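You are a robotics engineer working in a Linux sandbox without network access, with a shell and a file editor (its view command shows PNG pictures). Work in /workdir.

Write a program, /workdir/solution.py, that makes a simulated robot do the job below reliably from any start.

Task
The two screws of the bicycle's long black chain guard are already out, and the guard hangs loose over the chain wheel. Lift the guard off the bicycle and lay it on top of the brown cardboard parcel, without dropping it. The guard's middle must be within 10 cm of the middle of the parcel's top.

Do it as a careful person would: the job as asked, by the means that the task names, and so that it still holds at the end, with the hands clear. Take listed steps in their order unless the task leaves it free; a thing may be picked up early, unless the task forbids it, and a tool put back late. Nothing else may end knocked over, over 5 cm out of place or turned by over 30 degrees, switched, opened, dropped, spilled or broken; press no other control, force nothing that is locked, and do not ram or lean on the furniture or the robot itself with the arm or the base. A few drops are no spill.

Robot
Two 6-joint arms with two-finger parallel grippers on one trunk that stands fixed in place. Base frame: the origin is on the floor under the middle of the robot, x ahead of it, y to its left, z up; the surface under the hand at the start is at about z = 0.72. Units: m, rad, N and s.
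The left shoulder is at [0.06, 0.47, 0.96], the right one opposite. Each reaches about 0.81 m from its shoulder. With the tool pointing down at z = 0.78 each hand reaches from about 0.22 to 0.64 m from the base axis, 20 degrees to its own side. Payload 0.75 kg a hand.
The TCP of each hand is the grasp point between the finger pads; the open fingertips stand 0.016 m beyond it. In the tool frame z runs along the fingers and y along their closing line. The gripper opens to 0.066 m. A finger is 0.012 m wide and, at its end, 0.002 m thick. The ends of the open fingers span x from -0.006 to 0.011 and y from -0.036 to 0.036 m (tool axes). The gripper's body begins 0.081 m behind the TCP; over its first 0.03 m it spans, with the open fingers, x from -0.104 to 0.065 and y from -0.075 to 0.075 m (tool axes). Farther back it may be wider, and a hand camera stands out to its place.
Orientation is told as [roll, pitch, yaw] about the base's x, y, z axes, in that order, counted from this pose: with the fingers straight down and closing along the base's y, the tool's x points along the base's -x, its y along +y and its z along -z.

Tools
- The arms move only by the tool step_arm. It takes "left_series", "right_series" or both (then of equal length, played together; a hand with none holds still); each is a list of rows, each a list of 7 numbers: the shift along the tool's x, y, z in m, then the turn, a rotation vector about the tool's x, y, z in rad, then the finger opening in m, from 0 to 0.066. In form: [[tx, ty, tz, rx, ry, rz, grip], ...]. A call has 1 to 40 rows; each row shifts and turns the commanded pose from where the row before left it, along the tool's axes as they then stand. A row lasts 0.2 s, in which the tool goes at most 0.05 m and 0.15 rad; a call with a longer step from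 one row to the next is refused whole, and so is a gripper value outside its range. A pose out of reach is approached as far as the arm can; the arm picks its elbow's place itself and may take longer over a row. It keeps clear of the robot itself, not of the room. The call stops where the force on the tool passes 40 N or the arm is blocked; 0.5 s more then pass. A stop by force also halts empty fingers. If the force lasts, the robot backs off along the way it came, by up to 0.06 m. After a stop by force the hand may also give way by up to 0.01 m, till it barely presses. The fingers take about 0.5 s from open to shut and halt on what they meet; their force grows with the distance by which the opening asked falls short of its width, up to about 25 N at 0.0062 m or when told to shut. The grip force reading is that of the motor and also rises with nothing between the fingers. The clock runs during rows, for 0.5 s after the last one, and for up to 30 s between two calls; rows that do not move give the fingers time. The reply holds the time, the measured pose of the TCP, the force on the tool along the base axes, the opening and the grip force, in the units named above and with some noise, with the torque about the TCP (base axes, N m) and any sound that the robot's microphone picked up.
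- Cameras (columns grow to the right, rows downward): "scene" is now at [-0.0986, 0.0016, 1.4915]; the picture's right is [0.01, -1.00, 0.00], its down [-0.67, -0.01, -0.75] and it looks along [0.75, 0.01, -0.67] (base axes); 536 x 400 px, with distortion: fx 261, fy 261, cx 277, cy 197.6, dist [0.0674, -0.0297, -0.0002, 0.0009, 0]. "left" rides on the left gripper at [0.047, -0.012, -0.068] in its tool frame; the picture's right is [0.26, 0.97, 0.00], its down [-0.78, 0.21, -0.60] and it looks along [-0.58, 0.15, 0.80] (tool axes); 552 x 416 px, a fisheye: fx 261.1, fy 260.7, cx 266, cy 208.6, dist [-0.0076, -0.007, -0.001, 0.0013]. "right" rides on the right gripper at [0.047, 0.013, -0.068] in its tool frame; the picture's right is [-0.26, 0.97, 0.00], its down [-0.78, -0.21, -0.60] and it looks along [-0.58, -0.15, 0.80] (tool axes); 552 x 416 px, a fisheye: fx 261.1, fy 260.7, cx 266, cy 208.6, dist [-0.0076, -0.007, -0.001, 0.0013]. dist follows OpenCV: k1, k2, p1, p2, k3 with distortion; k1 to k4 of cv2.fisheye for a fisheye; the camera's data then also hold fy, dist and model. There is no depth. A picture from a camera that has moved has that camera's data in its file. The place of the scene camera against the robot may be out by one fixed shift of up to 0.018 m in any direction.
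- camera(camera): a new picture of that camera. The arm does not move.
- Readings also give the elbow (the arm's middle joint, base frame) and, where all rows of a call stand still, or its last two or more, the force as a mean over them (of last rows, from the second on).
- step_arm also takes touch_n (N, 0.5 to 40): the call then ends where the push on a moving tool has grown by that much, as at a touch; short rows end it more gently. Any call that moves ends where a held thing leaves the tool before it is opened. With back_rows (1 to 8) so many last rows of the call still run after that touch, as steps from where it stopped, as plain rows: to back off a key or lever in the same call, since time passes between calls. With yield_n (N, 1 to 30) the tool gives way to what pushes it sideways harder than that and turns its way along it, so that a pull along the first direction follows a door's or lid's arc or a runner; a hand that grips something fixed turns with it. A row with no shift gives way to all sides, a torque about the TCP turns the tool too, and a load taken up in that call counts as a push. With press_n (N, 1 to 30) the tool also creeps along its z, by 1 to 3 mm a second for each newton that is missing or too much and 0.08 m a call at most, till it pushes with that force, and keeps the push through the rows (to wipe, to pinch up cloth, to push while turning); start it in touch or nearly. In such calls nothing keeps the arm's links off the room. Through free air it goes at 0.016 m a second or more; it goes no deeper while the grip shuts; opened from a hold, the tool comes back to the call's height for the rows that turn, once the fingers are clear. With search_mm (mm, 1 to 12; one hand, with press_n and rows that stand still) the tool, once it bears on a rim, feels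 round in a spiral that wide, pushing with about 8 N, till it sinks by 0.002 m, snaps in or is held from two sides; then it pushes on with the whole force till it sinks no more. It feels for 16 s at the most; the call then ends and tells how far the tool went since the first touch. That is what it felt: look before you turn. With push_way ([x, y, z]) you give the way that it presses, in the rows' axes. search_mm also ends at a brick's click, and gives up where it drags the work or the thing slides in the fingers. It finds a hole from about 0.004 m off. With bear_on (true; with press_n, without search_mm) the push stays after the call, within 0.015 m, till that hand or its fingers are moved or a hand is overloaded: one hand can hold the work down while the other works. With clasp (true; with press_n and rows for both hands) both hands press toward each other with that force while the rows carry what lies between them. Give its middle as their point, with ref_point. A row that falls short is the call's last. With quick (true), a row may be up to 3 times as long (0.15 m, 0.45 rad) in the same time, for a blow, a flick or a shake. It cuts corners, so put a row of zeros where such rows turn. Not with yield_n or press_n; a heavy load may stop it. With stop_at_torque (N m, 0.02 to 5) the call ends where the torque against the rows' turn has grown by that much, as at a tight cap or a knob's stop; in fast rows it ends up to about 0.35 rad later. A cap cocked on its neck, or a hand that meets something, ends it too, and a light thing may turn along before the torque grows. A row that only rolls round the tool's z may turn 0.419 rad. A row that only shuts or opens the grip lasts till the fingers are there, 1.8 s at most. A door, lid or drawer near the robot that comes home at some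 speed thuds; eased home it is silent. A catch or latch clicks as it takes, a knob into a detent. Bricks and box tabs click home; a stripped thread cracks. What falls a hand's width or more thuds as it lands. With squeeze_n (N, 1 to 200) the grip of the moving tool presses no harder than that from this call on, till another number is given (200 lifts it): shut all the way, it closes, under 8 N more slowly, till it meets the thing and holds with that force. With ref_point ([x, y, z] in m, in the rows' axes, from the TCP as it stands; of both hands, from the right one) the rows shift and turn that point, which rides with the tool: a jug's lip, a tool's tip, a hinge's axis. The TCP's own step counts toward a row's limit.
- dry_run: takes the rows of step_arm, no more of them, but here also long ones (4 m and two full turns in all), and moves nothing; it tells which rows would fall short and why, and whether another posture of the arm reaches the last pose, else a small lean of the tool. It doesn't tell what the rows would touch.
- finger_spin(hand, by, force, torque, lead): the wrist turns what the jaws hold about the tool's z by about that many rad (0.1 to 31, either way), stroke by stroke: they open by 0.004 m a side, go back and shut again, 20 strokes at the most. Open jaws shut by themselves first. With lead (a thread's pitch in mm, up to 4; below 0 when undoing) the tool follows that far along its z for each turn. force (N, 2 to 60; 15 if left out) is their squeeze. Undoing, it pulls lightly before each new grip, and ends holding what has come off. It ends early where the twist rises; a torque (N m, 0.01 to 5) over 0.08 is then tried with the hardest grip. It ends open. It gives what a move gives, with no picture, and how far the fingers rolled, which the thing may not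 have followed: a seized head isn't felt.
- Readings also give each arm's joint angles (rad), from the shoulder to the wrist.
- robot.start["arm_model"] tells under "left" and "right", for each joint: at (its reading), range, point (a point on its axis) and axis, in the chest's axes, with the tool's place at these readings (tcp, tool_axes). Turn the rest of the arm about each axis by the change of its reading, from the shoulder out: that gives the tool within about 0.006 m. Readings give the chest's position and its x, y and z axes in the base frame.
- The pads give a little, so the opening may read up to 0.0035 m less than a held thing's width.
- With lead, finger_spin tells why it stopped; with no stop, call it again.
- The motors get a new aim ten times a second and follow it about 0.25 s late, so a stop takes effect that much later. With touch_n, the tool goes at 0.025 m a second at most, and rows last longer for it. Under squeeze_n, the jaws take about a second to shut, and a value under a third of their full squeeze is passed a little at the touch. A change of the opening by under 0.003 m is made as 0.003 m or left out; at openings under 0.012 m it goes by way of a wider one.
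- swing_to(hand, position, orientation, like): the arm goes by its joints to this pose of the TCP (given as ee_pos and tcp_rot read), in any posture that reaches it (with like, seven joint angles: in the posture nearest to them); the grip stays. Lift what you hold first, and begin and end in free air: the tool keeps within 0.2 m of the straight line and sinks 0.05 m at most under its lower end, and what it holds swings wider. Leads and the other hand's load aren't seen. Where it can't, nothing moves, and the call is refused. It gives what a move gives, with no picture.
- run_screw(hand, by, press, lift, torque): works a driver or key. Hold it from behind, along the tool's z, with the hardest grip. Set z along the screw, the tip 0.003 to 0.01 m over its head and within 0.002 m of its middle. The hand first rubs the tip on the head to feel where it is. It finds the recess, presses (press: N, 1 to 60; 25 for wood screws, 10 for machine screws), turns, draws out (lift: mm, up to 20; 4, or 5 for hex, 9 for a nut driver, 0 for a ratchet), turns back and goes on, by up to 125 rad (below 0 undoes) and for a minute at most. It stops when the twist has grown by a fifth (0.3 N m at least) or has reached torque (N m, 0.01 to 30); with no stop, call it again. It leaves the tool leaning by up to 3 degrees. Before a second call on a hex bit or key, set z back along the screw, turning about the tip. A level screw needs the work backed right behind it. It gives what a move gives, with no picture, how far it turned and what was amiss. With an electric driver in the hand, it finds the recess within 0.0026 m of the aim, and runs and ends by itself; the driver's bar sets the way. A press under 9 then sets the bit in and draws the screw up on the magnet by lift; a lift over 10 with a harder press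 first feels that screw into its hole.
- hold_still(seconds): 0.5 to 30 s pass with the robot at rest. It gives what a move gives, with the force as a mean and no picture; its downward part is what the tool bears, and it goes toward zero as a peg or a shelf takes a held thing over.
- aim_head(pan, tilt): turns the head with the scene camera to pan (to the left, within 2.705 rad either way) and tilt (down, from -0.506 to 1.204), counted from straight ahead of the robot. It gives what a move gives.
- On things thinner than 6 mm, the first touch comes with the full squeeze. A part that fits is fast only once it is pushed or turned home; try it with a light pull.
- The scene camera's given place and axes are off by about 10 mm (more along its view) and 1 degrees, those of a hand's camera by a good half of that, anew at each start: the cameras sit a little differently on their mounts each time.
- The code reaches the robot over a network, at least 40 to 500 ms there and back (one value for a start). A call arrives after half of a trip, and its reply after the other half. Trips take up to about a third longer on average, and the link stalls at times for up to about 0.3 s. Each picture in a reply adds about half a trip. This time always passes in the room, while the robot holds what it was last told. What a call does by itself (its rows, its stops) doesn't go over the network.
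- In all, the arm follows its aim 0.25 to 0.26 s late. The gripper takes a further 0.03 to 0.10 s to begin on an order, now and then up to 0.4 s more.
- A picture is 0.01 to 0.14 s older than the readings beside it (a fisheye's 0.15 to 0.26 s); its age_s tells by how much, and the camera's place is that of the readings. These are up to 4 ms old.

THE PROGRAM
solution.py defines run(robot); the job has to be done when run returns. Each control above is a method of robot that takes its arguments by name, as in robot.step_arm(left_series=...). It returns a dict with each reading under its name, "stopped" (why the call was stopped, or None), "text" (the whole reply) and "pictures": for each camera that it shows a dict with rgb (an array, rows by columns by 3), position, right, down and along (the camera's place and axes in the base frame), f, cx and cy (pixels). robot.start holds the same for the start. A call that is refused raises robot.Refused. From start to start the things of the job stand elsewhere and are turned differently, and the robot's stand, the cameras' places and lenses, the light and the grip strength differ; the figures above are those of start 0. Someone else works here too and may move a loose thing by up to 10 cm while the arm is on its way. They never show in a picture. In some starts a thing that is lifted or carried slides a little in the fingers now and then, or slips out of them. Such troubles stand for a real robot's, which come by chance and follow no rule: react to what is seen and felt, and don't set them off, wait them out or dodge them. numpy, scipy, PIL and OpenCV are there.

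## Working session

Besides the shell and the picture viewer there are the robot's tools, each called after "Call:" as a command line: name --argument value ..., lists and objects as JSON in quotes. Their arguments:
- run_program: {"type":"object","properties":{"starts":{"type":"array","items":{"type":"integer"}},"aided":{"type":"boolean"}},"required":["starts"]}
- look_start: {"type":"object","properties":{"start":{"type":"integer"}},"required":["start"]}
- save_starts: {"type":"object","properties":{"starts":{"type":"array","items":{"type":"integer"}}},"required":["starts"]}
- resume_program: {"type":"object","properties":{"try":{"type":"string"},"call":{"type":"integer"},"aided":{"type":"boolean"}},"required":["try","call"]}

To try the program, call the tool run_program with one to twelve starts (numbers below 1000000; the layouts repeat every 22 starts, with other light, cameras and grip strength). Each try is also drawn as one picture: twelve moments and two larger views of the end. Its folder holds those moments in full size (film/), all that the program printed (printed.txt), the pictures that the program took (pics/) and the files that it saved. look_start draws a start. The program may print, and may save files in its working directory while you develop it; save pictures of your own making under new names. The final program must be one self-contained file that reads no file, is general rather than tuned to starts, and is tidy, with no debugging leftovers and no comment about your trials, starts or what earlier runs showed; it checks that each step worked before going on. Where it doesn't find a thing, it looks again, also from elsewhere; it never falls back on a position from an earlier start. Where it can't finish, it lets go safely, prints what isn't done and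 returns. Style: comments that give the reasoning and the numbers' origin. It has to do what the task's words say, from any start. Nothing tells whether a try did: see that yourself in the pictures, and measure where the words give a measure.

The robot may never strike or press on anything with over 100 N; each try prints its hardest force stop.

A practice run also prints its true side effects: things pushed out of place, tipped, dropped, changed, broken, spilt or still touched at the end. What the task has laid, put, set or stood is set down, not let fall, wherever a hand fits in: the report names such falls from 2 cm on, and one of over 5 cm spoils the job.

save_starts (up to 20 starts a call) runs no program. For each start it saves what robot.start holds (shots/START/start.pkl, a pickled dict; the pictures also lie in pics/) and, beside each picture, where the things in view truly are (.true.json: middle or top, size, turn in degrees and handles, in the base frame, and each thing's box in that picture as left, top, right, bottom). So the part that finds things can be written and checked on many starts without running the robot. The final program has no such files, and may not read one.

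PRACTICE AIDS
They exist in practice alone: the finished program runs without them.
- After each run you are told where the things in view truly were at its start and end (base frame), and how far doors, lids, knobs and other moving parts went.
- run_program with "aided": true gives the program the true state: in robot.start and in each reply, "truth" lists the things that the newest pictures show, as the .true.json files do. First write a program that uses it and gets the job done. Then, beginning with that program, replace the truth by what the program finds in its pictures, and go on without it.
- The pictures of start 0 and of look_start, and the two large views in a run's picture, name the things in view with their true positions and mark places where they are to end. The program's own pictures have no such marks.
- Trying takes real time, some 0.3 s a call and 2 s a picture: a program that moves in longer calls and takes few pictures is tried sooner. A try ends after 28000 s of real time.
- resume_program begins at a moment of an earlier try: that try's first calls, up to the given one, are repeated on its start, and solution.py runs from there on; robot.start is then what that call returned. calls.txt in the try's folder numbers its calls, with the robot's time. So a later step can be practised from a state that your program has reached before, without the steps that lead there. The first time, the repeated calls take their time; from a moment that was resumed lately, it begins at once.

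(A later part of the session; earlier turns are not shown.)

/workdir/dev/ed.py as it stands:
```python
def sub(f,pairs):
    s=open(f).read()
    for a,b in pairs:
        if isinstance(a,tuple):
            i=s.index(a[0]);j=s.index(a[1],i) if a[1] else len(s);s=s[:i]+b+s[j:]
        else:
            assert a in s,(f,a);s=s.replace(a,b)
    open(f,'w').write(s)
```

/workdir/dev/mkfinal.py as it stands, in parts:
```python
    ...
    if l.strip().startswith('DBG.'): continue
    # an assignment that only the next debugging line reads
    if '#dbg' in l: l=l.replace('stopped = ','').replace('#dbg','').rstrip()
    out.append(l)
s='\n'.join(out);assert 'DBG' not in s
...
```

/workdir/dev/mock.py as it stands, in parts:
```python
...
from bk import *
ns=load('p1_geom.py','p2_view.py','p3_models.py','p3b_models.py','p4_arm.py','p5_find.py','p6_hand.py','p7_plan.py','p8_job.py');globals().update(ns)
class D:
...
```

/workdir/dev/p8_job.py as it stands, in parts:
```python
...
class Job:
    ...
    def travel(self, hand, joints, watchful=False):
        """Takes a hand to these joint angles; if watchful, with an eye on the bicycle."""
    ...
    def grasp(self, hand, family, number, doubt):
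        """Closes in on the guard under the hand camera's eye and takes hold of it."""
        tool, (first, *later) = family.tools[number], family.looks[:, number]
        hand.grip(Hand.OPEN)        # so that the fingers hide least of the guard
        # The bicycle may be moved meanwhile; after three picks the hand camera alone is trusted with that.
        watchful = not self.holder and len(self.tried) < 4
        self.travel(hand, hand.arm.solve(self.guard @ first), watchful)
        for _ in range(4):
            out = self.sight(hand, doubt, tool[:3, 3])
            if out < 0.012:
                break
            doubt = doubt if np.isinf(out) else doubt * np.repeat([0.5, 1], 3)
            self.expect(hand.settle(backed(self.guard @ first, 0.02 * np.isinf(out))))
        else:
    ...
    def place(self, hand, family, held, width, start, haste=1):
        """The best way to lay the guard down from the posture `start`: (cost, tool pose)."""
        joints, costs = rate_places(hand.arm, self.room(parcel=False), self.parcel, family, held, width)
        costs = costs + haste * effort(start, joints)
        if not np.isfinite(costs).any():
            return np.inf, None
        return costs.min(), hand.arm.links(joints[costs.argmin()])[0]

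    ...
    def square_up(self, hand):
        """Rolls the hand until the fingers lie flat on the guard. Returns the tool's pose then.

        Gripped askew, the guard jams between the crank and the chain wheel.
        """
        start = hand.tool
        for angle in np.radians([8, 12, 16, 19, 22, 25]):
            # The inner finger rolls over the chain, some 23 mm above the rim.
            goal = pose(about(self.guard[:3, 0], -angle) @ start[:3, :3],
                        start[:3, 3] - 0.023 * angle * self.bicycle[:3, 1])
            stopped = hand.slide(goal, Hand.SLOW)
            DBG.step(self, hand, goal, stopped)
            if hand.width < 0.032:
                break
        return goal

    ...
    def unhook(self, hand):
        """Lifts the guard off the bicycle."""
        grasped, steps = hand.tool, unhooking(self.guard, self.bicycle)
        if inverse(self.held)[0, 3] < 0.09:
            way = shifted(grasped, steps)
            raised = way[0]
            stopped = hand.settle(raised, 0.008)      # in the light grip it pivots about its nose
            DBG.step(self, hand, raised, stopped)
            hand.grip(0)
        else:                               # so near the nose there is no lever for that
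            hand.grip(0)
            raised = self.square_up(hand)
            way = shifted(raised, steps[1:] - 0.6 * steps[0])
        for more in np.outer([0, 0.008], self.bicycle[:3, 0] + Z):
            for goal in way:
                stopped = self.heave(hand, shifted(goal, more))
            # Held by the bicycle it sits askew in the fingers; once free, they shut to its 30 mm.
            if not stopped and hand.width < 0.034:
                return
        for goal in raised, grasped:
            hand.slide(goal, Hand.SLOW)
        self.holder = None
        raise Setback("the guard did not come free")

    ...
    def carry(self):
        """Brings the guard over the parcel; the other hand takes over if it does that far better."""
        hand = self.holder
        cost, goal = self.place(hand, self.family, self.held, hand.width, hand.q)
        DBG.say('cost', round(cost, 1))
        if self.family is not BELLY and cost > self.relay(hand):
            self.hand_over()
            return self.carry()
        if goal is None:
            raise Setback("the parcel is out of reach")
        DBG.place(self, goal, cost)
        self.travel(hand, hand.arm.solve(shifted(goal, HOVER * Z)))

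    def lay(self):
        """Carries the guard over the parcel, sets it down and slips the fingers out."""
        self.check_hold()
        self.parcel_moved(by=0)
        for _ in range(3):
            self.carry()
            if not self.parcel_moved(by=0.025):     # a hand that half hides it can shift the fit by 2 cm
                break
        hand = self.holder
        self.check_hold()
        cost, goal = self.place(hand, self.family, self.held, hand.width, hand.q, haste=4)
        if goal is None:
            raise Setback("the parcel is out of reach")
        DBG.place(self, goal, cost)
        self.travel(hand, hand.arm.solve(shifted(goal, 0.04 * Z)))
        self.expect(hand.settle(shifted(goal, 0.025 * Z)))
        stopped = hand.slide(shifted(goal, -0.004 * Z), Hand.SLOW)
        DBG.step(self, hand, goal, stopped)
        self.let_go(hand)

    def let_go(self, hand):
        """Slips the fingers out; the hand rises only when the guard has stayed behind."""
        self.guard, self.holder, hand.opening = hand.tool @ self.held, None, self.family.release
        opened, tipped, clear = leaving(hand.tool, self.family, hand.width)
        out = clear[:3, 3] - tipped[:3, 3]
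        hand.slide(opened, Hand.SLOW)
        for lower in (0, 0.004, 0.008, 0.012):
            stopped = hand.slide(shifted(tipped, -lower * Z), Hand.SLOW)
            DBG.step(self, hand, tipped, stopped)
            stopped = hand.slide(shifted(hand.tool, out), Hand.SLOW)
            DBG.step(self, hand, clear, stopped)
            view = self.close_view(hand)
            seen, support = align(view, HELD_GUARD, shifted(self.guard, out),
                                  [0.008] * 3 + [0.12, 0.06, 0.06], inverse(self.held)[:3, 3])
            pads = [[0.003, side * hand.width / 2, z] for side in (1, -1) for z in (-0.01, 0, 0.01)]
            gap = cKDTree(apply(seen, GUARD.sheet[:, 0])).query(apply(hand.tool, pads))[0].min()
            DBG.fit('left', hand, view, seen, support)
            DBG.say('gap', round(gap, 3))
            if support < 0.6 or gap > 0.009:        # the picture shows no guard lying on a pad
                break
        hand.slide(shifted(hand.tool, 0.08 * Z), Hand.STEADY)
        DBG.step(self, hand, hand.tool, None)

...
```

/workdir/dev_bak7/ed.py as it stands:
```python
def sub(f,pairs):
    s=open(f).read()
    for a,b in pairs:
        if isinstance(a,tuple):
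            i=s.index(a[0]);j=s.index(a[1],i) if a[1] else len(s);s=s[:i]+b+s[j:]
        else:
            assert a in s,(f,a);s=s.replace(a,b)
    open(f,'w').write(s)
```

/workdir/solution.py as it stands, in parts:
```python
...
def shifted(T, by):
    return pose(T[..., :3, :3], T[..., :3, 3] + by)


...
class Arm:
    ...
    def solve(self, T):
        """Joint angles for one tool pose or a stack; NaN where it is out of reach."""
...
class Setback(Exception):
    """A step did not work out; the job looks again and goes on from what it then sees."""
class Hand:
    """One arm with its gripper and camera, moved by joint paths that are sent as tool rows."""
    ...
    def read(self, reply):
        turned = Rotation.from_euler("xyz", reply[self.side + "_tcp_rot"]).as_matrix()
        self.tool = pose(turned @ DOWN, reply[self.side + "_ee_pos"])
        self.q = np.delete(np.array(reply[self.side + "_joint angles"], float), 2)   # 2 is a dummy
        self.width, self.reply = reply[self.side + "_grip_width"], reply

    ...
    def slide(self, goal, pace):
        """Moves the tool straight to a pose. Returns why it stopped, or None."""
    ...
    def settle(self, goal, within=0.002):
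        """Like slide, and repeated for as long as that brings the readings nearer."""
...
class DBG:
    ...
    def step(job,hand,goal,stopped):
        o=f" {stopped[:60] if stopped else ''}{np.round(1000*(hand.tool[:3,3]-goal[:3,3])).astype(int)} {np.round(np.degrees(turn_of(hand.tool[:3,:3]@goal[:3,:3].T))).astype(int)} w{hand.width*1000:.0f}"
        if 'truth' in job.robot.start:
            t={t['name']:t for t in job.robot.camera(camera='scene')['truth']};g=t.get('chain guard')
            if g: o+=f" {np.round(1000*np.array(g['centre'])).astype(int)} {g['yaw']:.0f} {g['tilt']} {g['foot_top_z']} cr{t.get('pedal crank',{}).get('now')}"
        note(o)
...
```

```bash
cd /workdir/dev; cat > /tmp/e.py <<'E'
from ed import sub
sub('p8_job.py',[
('''            stopped = hand.slide(goal, Hand.SLOW)
            DBG.step(self, hand, goal, stopped)
''','''            hand.slide(goal, Hand.SLOW)
            DBG.step(self, hand, goal, hand.reply['stopped'])
'''),
('''            stopped = hand.settle(raised, 0.008)      # in the light grip it pivots about its nose
            DBG.step(self, hand, raised, stopped)
''','''            hand.settle(raised, 0.008)      # in the light grip it pivots about its nose
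            DBG.step(self, hand, raised, hand.reply['stopped'])
'''),
('''        stopped = hand.slide(shifted(goal, -0.004 * Z), Hand.SLOW)
        DBG.step(self, hand, goal, stopped)
''','''        hand.slide(shifted(goal, -0.004 * Z), Hand.SLOW)        # a little low, so that it surely bears
        DBG.step(self, hand, goal, hand.reply['stopped'])
'''),
('''            stopped = hand.slide(shifted(tipped, -lower * Z), Hand.SLOW)
            DBG.step(self, hand, tipped, stopped)
            stopped = hand.slide(shifted(hand.tool, out), Hand.SLOW)
            DBG.step(self, hand, clear, stopped)
''','''            hand.slide(shifted(tipped, -lower * Z), Hand.SLOW)
            DBG.step(self, hand, tipped, hand.reply['stopped'])
            hand.slide(shifted(hand.tool, out), Hand.SLOW)
            DBG.step(self, hand, clear, hand.reply['stopped'])
'''),
('''        # The bicycle may be moved meanwhile; after three picks the hand camera alone is trusted with that.
''','''        # The bicycle may be moved meanwhile, but false alarms must not use up every round.
'''),
])
sub('mkfinal.py',[('''    # an assignment that only the next debugging line reads
    if '#dbg' in l: l=l.replace('stopped = ','').replace('#dbg','').rstrip()
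''','')])
E
PYTHONPATH=. python3 /tmp/e.py; python3 mkfinal.py; cd ..; python3 -c "import solution"; rm -rf __pycache__; awk '/^class Job/,0' solution.py | sed -n '185,420p'
```

```text
unused in edges {'eye'}
unused in lay {'cost'}
unused in left_of {'points'}
1749 lines; long: []
                if stopped:
                    break
            if not hand.dragged(stopped, start, attempt):
                break
        self.expect(stopped)

    def withdraw(self, hand):
        """Opens an empty hand, draws it back along its fingers and takes it out of the way."""
        if np.abs(hand.q - hand.home).max() > 0.1:
            if hand.opening == 0:
                hand.grip(self.family.opening)
            room, load = self.room(hand), self.load(hand)
            if room.clearance(hand.arm, hand.q, load) < 0.02:
                hand.slide(backed(hand.tool, 0.07), 2 * Hand.SLOW)
            costs = tight(room.clearance(hand.arm, Arm.RESTS, load), 0, 0.06)
            hand.home = Arm.RESTS[(costs + np.abs(Arm.RESTS[:, :2] - [0, -0.34]).sum(1) / 4).argmin()]
            self.travel(hand, hand.home)

    def grasp(self, hand, family, number, doubt):
        """Closes in on the guard under the hand camera's eye and takes hold of it."""
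        tool, (first, *later) = family.tools[number], family.looks[:, number]
        hand.grip(Hand.OPEN)        # so that the fingers hide least of the guard
        # The bicycle may be moved meanwhile, but false alarms must not use up every round.
        watchful = not self.holder and len(self.tried) < 4
        self.travel(hand, hand.arm.solve(self.guard @ first), watchful)
        for _ in range(4):
            out = self.sight(hand, doubt, tool[:3, 3])
            if out < 0.012:
                break
            doubt = doubt if np.isinf(out) else doubt * np.repeat([0.5, 1], 3)
            self.expect(hand.settle(backed(self.guard @ first, 0.02 * np.isinf(out))))
        else:
            raise Setback("the guard is not where the hand expected it")
        hand.opening = family.opening
        for look in later:
            if family is not EDGE and not self.holder:      # lying anywhere, it may have the parcel beside it
                self.travel(hand, hand.arm.solve(self.guard @ look))
            self.expect(hand.settle(self.guard @ look))
            # Only beside the chain wheel is it so tight that each of these looks has to succeed.
            if self.sight(hand, self.FINE, tool[:3, 3]) > 0.012 and family is EDGE:
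                raise Setback("the guard is not where the hand expected it")
        self.expect(hand.settle(self.guard @ tool))
        hand.grip(0, 15 if self.hangs() else 200)
        if not family.widths[0] < hand.width < family.widths[1]:
            hand.grip(family.opening)
            raise Setback("the fingers missed the guard")
        self.holder, self.family, self.held = hand, family, family.held[number]

    def place(self, hand, family, held, width, start, haste=1):
        """The best way to lay the guard down from the posture `start`: (cost, tool pose)."""
        joints, costs = rate_places(hand.arm, self.room(parcel=False), self.parcel, family, held, width)
        costs = costs + haste * effort(start, joints)
        if not np.isfinite(costs).any():
            return np.inf, None
        return costs.min(), hand.arm.links(joints[costs.argmin()])[0]

    def relay(self, hand):
        """What it costs this hand to pass the guard on and have the other one lay it down."""
        other = self.other(hand)
        return 1.8 + self.place(other, BELLY, BELLY.held[BELLY.costs.argmin()], 0.003, other.q)[0]

    def parcel_moved(self, by):
        """Looks at the parcel again. Returns whether it is more than `by` from where it was."""
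        view = self.overview(self.parcel[:3, 3])
        seen = find_parcel(view)
        moved = seen is not None and np.linalg.norm(seen[:2, 3] - self.parcel[:2, 3]) > by
        if moved:
            self.parcel = seen
        return moved

    # ---- the steps

    def pick(self):
        """Takes the guard with the hand that does it best, the way to the parcel counted in."""
        options, hangs, room = [], self.hangs(), self.room()
        out = unhooking(self.guard, self.bicycle) if hangs else [0.03 * Z]
        relays = {hand: self.relay(hand) for hand in self.hands}
        for hand, family in product(self.hands, [EDGE] if hangs else [FLANGE, BELLY]):
            tools = self.guard @ family.tools
            joints = hand.arm.solve(tools)
            stages = np.stack([*self.guard @ family.looks, tools, *(shifted(tools, by) for by in out)])
            costs = family.costs + 0.5 * effort(hand.q, joints)
            costs += rate_way_in(hand.arm, self.room(hand), stages, -0.008, 0.02)
            # A grasp that has failed before gives way to a different one.
            costs += sum(np.abs(joints - q).max(1) < 0.3 for earlier, q in self.tried if earlier is hand)
            if not hangs:       # the fingertips need room too; the head's centimetre is allowed for
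                tips = apply(tools, [[0.003, side * family.opening / 2, 0.017] for side in (1, -1)])
                sunk = max(TABLE - apply(self.guard, GUARD.body)[:, 2].min(), 0)
                costs += tight(room.gap(tips).min(1) + sunk, -0.008, 0.005)
            # Grasps that differ in posture are weighed for as long as one could still win.
            while costs.min() + 0.5 < min((option[0] for option in options), default=np.inf):
                number = costs.argmin()
                later, _ = self.place(hand, family, family.held[number], 0.03, joints[number])
                options.append((costs[number] + 0.5 * min(later, relays[hand], 20), hand, family, number))
                costs[np.abs(joints - joints[number]).max(1) < 0.25] = np.inf
        if not options:
            raise Setback("no hand can get at the guard")
        _, hand, family, number = min(options, key=lambda option: option[0])
        self.tried.append((hand, hand.arm.solve(self.guard @ family.tools[number])))
        self.grasp(hand, family, number, self.ROUGH)
        if hangs:
            self.unhook(hand)
        else:
            self.lift(hand)

    def lift(self, hand):
        """Raises a guard that was lying: straight up, or aslant where that gains room."""
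        self.expect(hand.slide(shifted(hand.tool, 0.03 * Z), Hand.SLOW))
        goals = shifted(hand.tool, [[x, y, 0.03] for x, y in product((0, -0.06, 0.06), repeat=2)])
        gaps = self.room(hand).clearance(hand.arm, hand.arm.solve(goals), self.load(hand))
        self.expect(hand.slide(goals[np.minimum(gaps, 0.035).argmax()], 2 * Hand.SLOW))

    def square_up(self, hand):
        """Rolls the hand until the fingers lie flat on the guard. Returns the tool's pose then.

        Gripped askew, the guard jams between the crank and the chain wheel.
        """
        start = hand.tool
        for angle in np.radians([8, 12, 16, 19, 22, 25]):
            # The inner finger rolls over the chain, some 23 mm above the rim.
            goal = pose(about(self.guard[:3, 0], -angle) @ start[:3, :3],
                        start[:3, 3] - 0.023 * angle * self.bicycle[:3, 1])
            hand.slide(goal, Hand.SLOW)
            if hand.width < 0.032:
                break
        return goal

    def heave(self, hand, goal):
        """Raises the guard to a pose, aiming higher while friction holds it back.

        The soft arm follows sideways more readily than upward: if it went on outward too early,
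        it would drag the guard against the crank and turn that.
        """
        for extra in 0, 0.012:
            self.check_grip()
            stopped = hand.slide(shifted(goal, extra * Z), Hand.SLOW)
            if hand.tool[2, 3] > goal[2, 3] - 0.009:
                break
        return stopped

    def unhook(self, hand):
        """Lifts the guard off the bicycle."""
        grasped, steps = hand.tool, unhooking(self.guard, self.bicycle)
        if inverse(self.held)[0, 3] < 0.09:
            way = shifted(grasped, steps)
            raised = way[0]
            hand.settle(raised, 0.008)      # in the light grip it pivots about its nose
            hand.grip(0)
        else:                               # so near the nose there is no lever for that
            hand.grip(0)
            raised = self.square_up(hand)
            way = shifted(raised, steps[1:] - 0.6 * steps[0])
        for more in np.outer([0, 0.008], self.bicycle[:3, 0] + Z):
            for goal in way:
                stopped = self.heave(hand, shifted(goal, more))
            # Held by the bicycle it sits askew in the fingers; once free, they shut to its 30 mm.
            if not stopped and hand.width < 0.034:
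                return
        for goal in raised, grasped:
            hand.slide(goal, Hand.SLOW)
        self.holder = None
        raise Setback("the guard did not come free")

    def hand_over(self):
        """Passes the guard in mid-air to the other hand, which takes it by the belly."""
        giver, taker, family = self.holder, self.other(self.holder), self.family
        cost, joints, number = best_meeting(giver, taker, self.room(), self.bicycle, self.held)
        if np.isinf(cost):
            raise Setback("the hands cannot meet")
        self.travel(giver, joints)
        self.check_hold()
        # Each hand is up to 6 degrees and 25 mm from where it is read.
        self.grasp(taker, BELLY, number, [0.02] * 3 + [0.11] * 3)
        giver.grip(family.opening)
        self.expect(giver.slide(backed(giver.tool, 0.07), 2 * Hand.SLOW))
        self.check_hold()
        self.withdraw(giver)

    def carry(self):
        """Brings the guard over the parcel; the other hand takes over if it does that far better."""
        hand = self.holder
        cost, goal = self.place(hand, self.family, self.held, hand.width, hand.q)
        if self.family is not BELLY and cost > self.relay(hand):
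            self.hand_over()
            return self.carry()
        if goal is None:
            raise Setback("the parcel is out of reach")
        self.travel(hand, hand.arm.solve(shifted(goal, HOVER * Z)))

    def lay(self):
        """Carries the guard over the parcel, sets it down and slips the fingers out."""
        self.check_hold()
        self.parcel_moved(by=0)
        for _ in range(3):
            self.carry()
            if not self.parcel_moved(by=0.025):     # a hand that half hides it can shift the fit by 2 cm
                break
        hand = self.holder
        self.check_hold()
        cost, goal = self.place(hand, self.family, self.held, hand.width, hand.q, haste=4)
        if goal is None:
            raise Setback("the parcel is out of reach")
        self.travel(hand, hand.arm.solve(shifted(goal, 0.04 * Z)))
        self.expect(hand.settle(shifted(goal, 0.025 * Z)))
        hand.slide(shifted(goal, -0.004 * Z), Hand.SLOW)        # a little low, so that it surely bears
        self.let_go(hand)

    def let_go(self, hand):
        """Slips the fingers out; the hand rises only when the guard has stayed behind."""
        self.guard, self.holder, hand.opening = hand.tool @ self.held, None, self.family.release
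        opened, tipped, clear = leaving(hand.tool, self.family, hand.width)
        out = clear[:3, 3] - tipped[:3, 3]
        hand.slide(opened, Hand.SLOW)
        for lower in (0, 0.004, 0.008, 0.012):
            hand.slide(shifted(tipped, -lower * Z), Hand.SLOW)
            hand.slide(shifted(hand.tool, out), Hand.SLOW)
            view = self.close_view(hand)
            seen, support = align(view, HELD_GUARD, shifted(self.guard, out),
                                  [0.008] * 3 + [0.12, 0.06, 0.06], inverse(self.held)[:3, 3])
            pads = [[0.003, side * hand.width / 2, z] for side in (1, -1) for z in (-0.01, 0, 0.01)]
            gap = cKDTree(apply(seen, GUARD.sheet[:, 0])).query(apply(hand.tool, pads))[0].min()
            if support < 0.6 or gap > 0.009:        # the picture shows no guard lying on a pad
                break
        hand.slide(shifted(hand.tool, 0.08 * Z), Hand.STEADY)

    def advance(self):
        """One round from whatever state things are in. Returns whether the job is done."""
        if self.bicycle is not None:
            self.bicycle_moved(self.overview())
        for hand in self.hands:
            if hand is not self.holder:
                self.withdraw(hand)
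        if not self.holder:
            self.survey()
            if self.laid():
                return True
```

```bash
cd /workdir; python3 - <<'E'
import glob,re
z=[]
for f in sorted(glob.glob('runs/*/dbg.txt')):
    if int(f[5:8])<75: continue
    L=open(f).read().split('\n')
    for i,l in enumerate(L):
        if l.startswith('place') and 'hold' in L[i-1]:
            for m in L[i+1:i+8]:
                k=re.match(r' ([^\[!]*)\[\s*(-?\d+)\s+(-?\d+)\s+(-?\d+)\] \[',m)
                if k: z.append((int(k[4]),k[1][:20],f[5:17]));break
print(len(z),sorted(z)[-12:],[x for x in z if x[1]])
E
cd dev; cat > /tmp/e.py <<'E'
from ed import sub
sub('p8_job.py',[
('''        cost, goal = self.place(hand, self.family, self.held, hand.width, hand.q, haste=4)
''','''        _, goal = self.place(hand, self.family, self.held, hand.width, hand.q, haste=4)
'''),
('''        DBG.place(self, goal, cost)
        self.travel(hand, hand.arm.solve(shifted(goal, 0.04 * Z)))
''','''        DBG.place(self, goal, _)
        self.travel(hand, hand.arm.solve(shifted(goal, 0.04 * Z)))
'''),
('''        hand.slide(shifted(goal, -0.004 * Z), Hand.SLOW)        # a little low, so that it surely bears
        DBG.step(self, hand, goal, hand.reply['stopped'])
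''','''        stopped = hand.slide(shifted(goal, -0.004 * Z), Hand.SLOW)      # a little low, so that it bears
        DBG.step(self, hand, goal, stopped)
        if stopped and hand.tool[2, 3] > goal[2, 3] + 0.015:            # let go there, it would fall
            raise Setback("the guard did not come down on the parcel")
'''),
])
E
PYTHONPATH=. python3 /tmp/e.py; python3 mkfinal.py; cp -r /workdir/dev /workdir/dev_bak8 2>/dev/null; rm -f /workdir/dev_bak8/*.pkl; cp ../solution.py ../final_v1.py
```

```text
79 [(9, '', '075_start553'), (9, '', '075_start562'), (9, '', '108_start614'), (9, '', '113_start861'), (10, '', '097_start614'), (10, '', '097_start620'), (10, '', '108_start625'), (10, '', '109_start53/'), (10, '', '109_start9/d'), (11, '', '075_start554'), (11, '', '114_start910'), (12, '', '100_start641')] []
unused in edges {'eye'}
unused in left_of {'points'}
1751 lines; long: []
```

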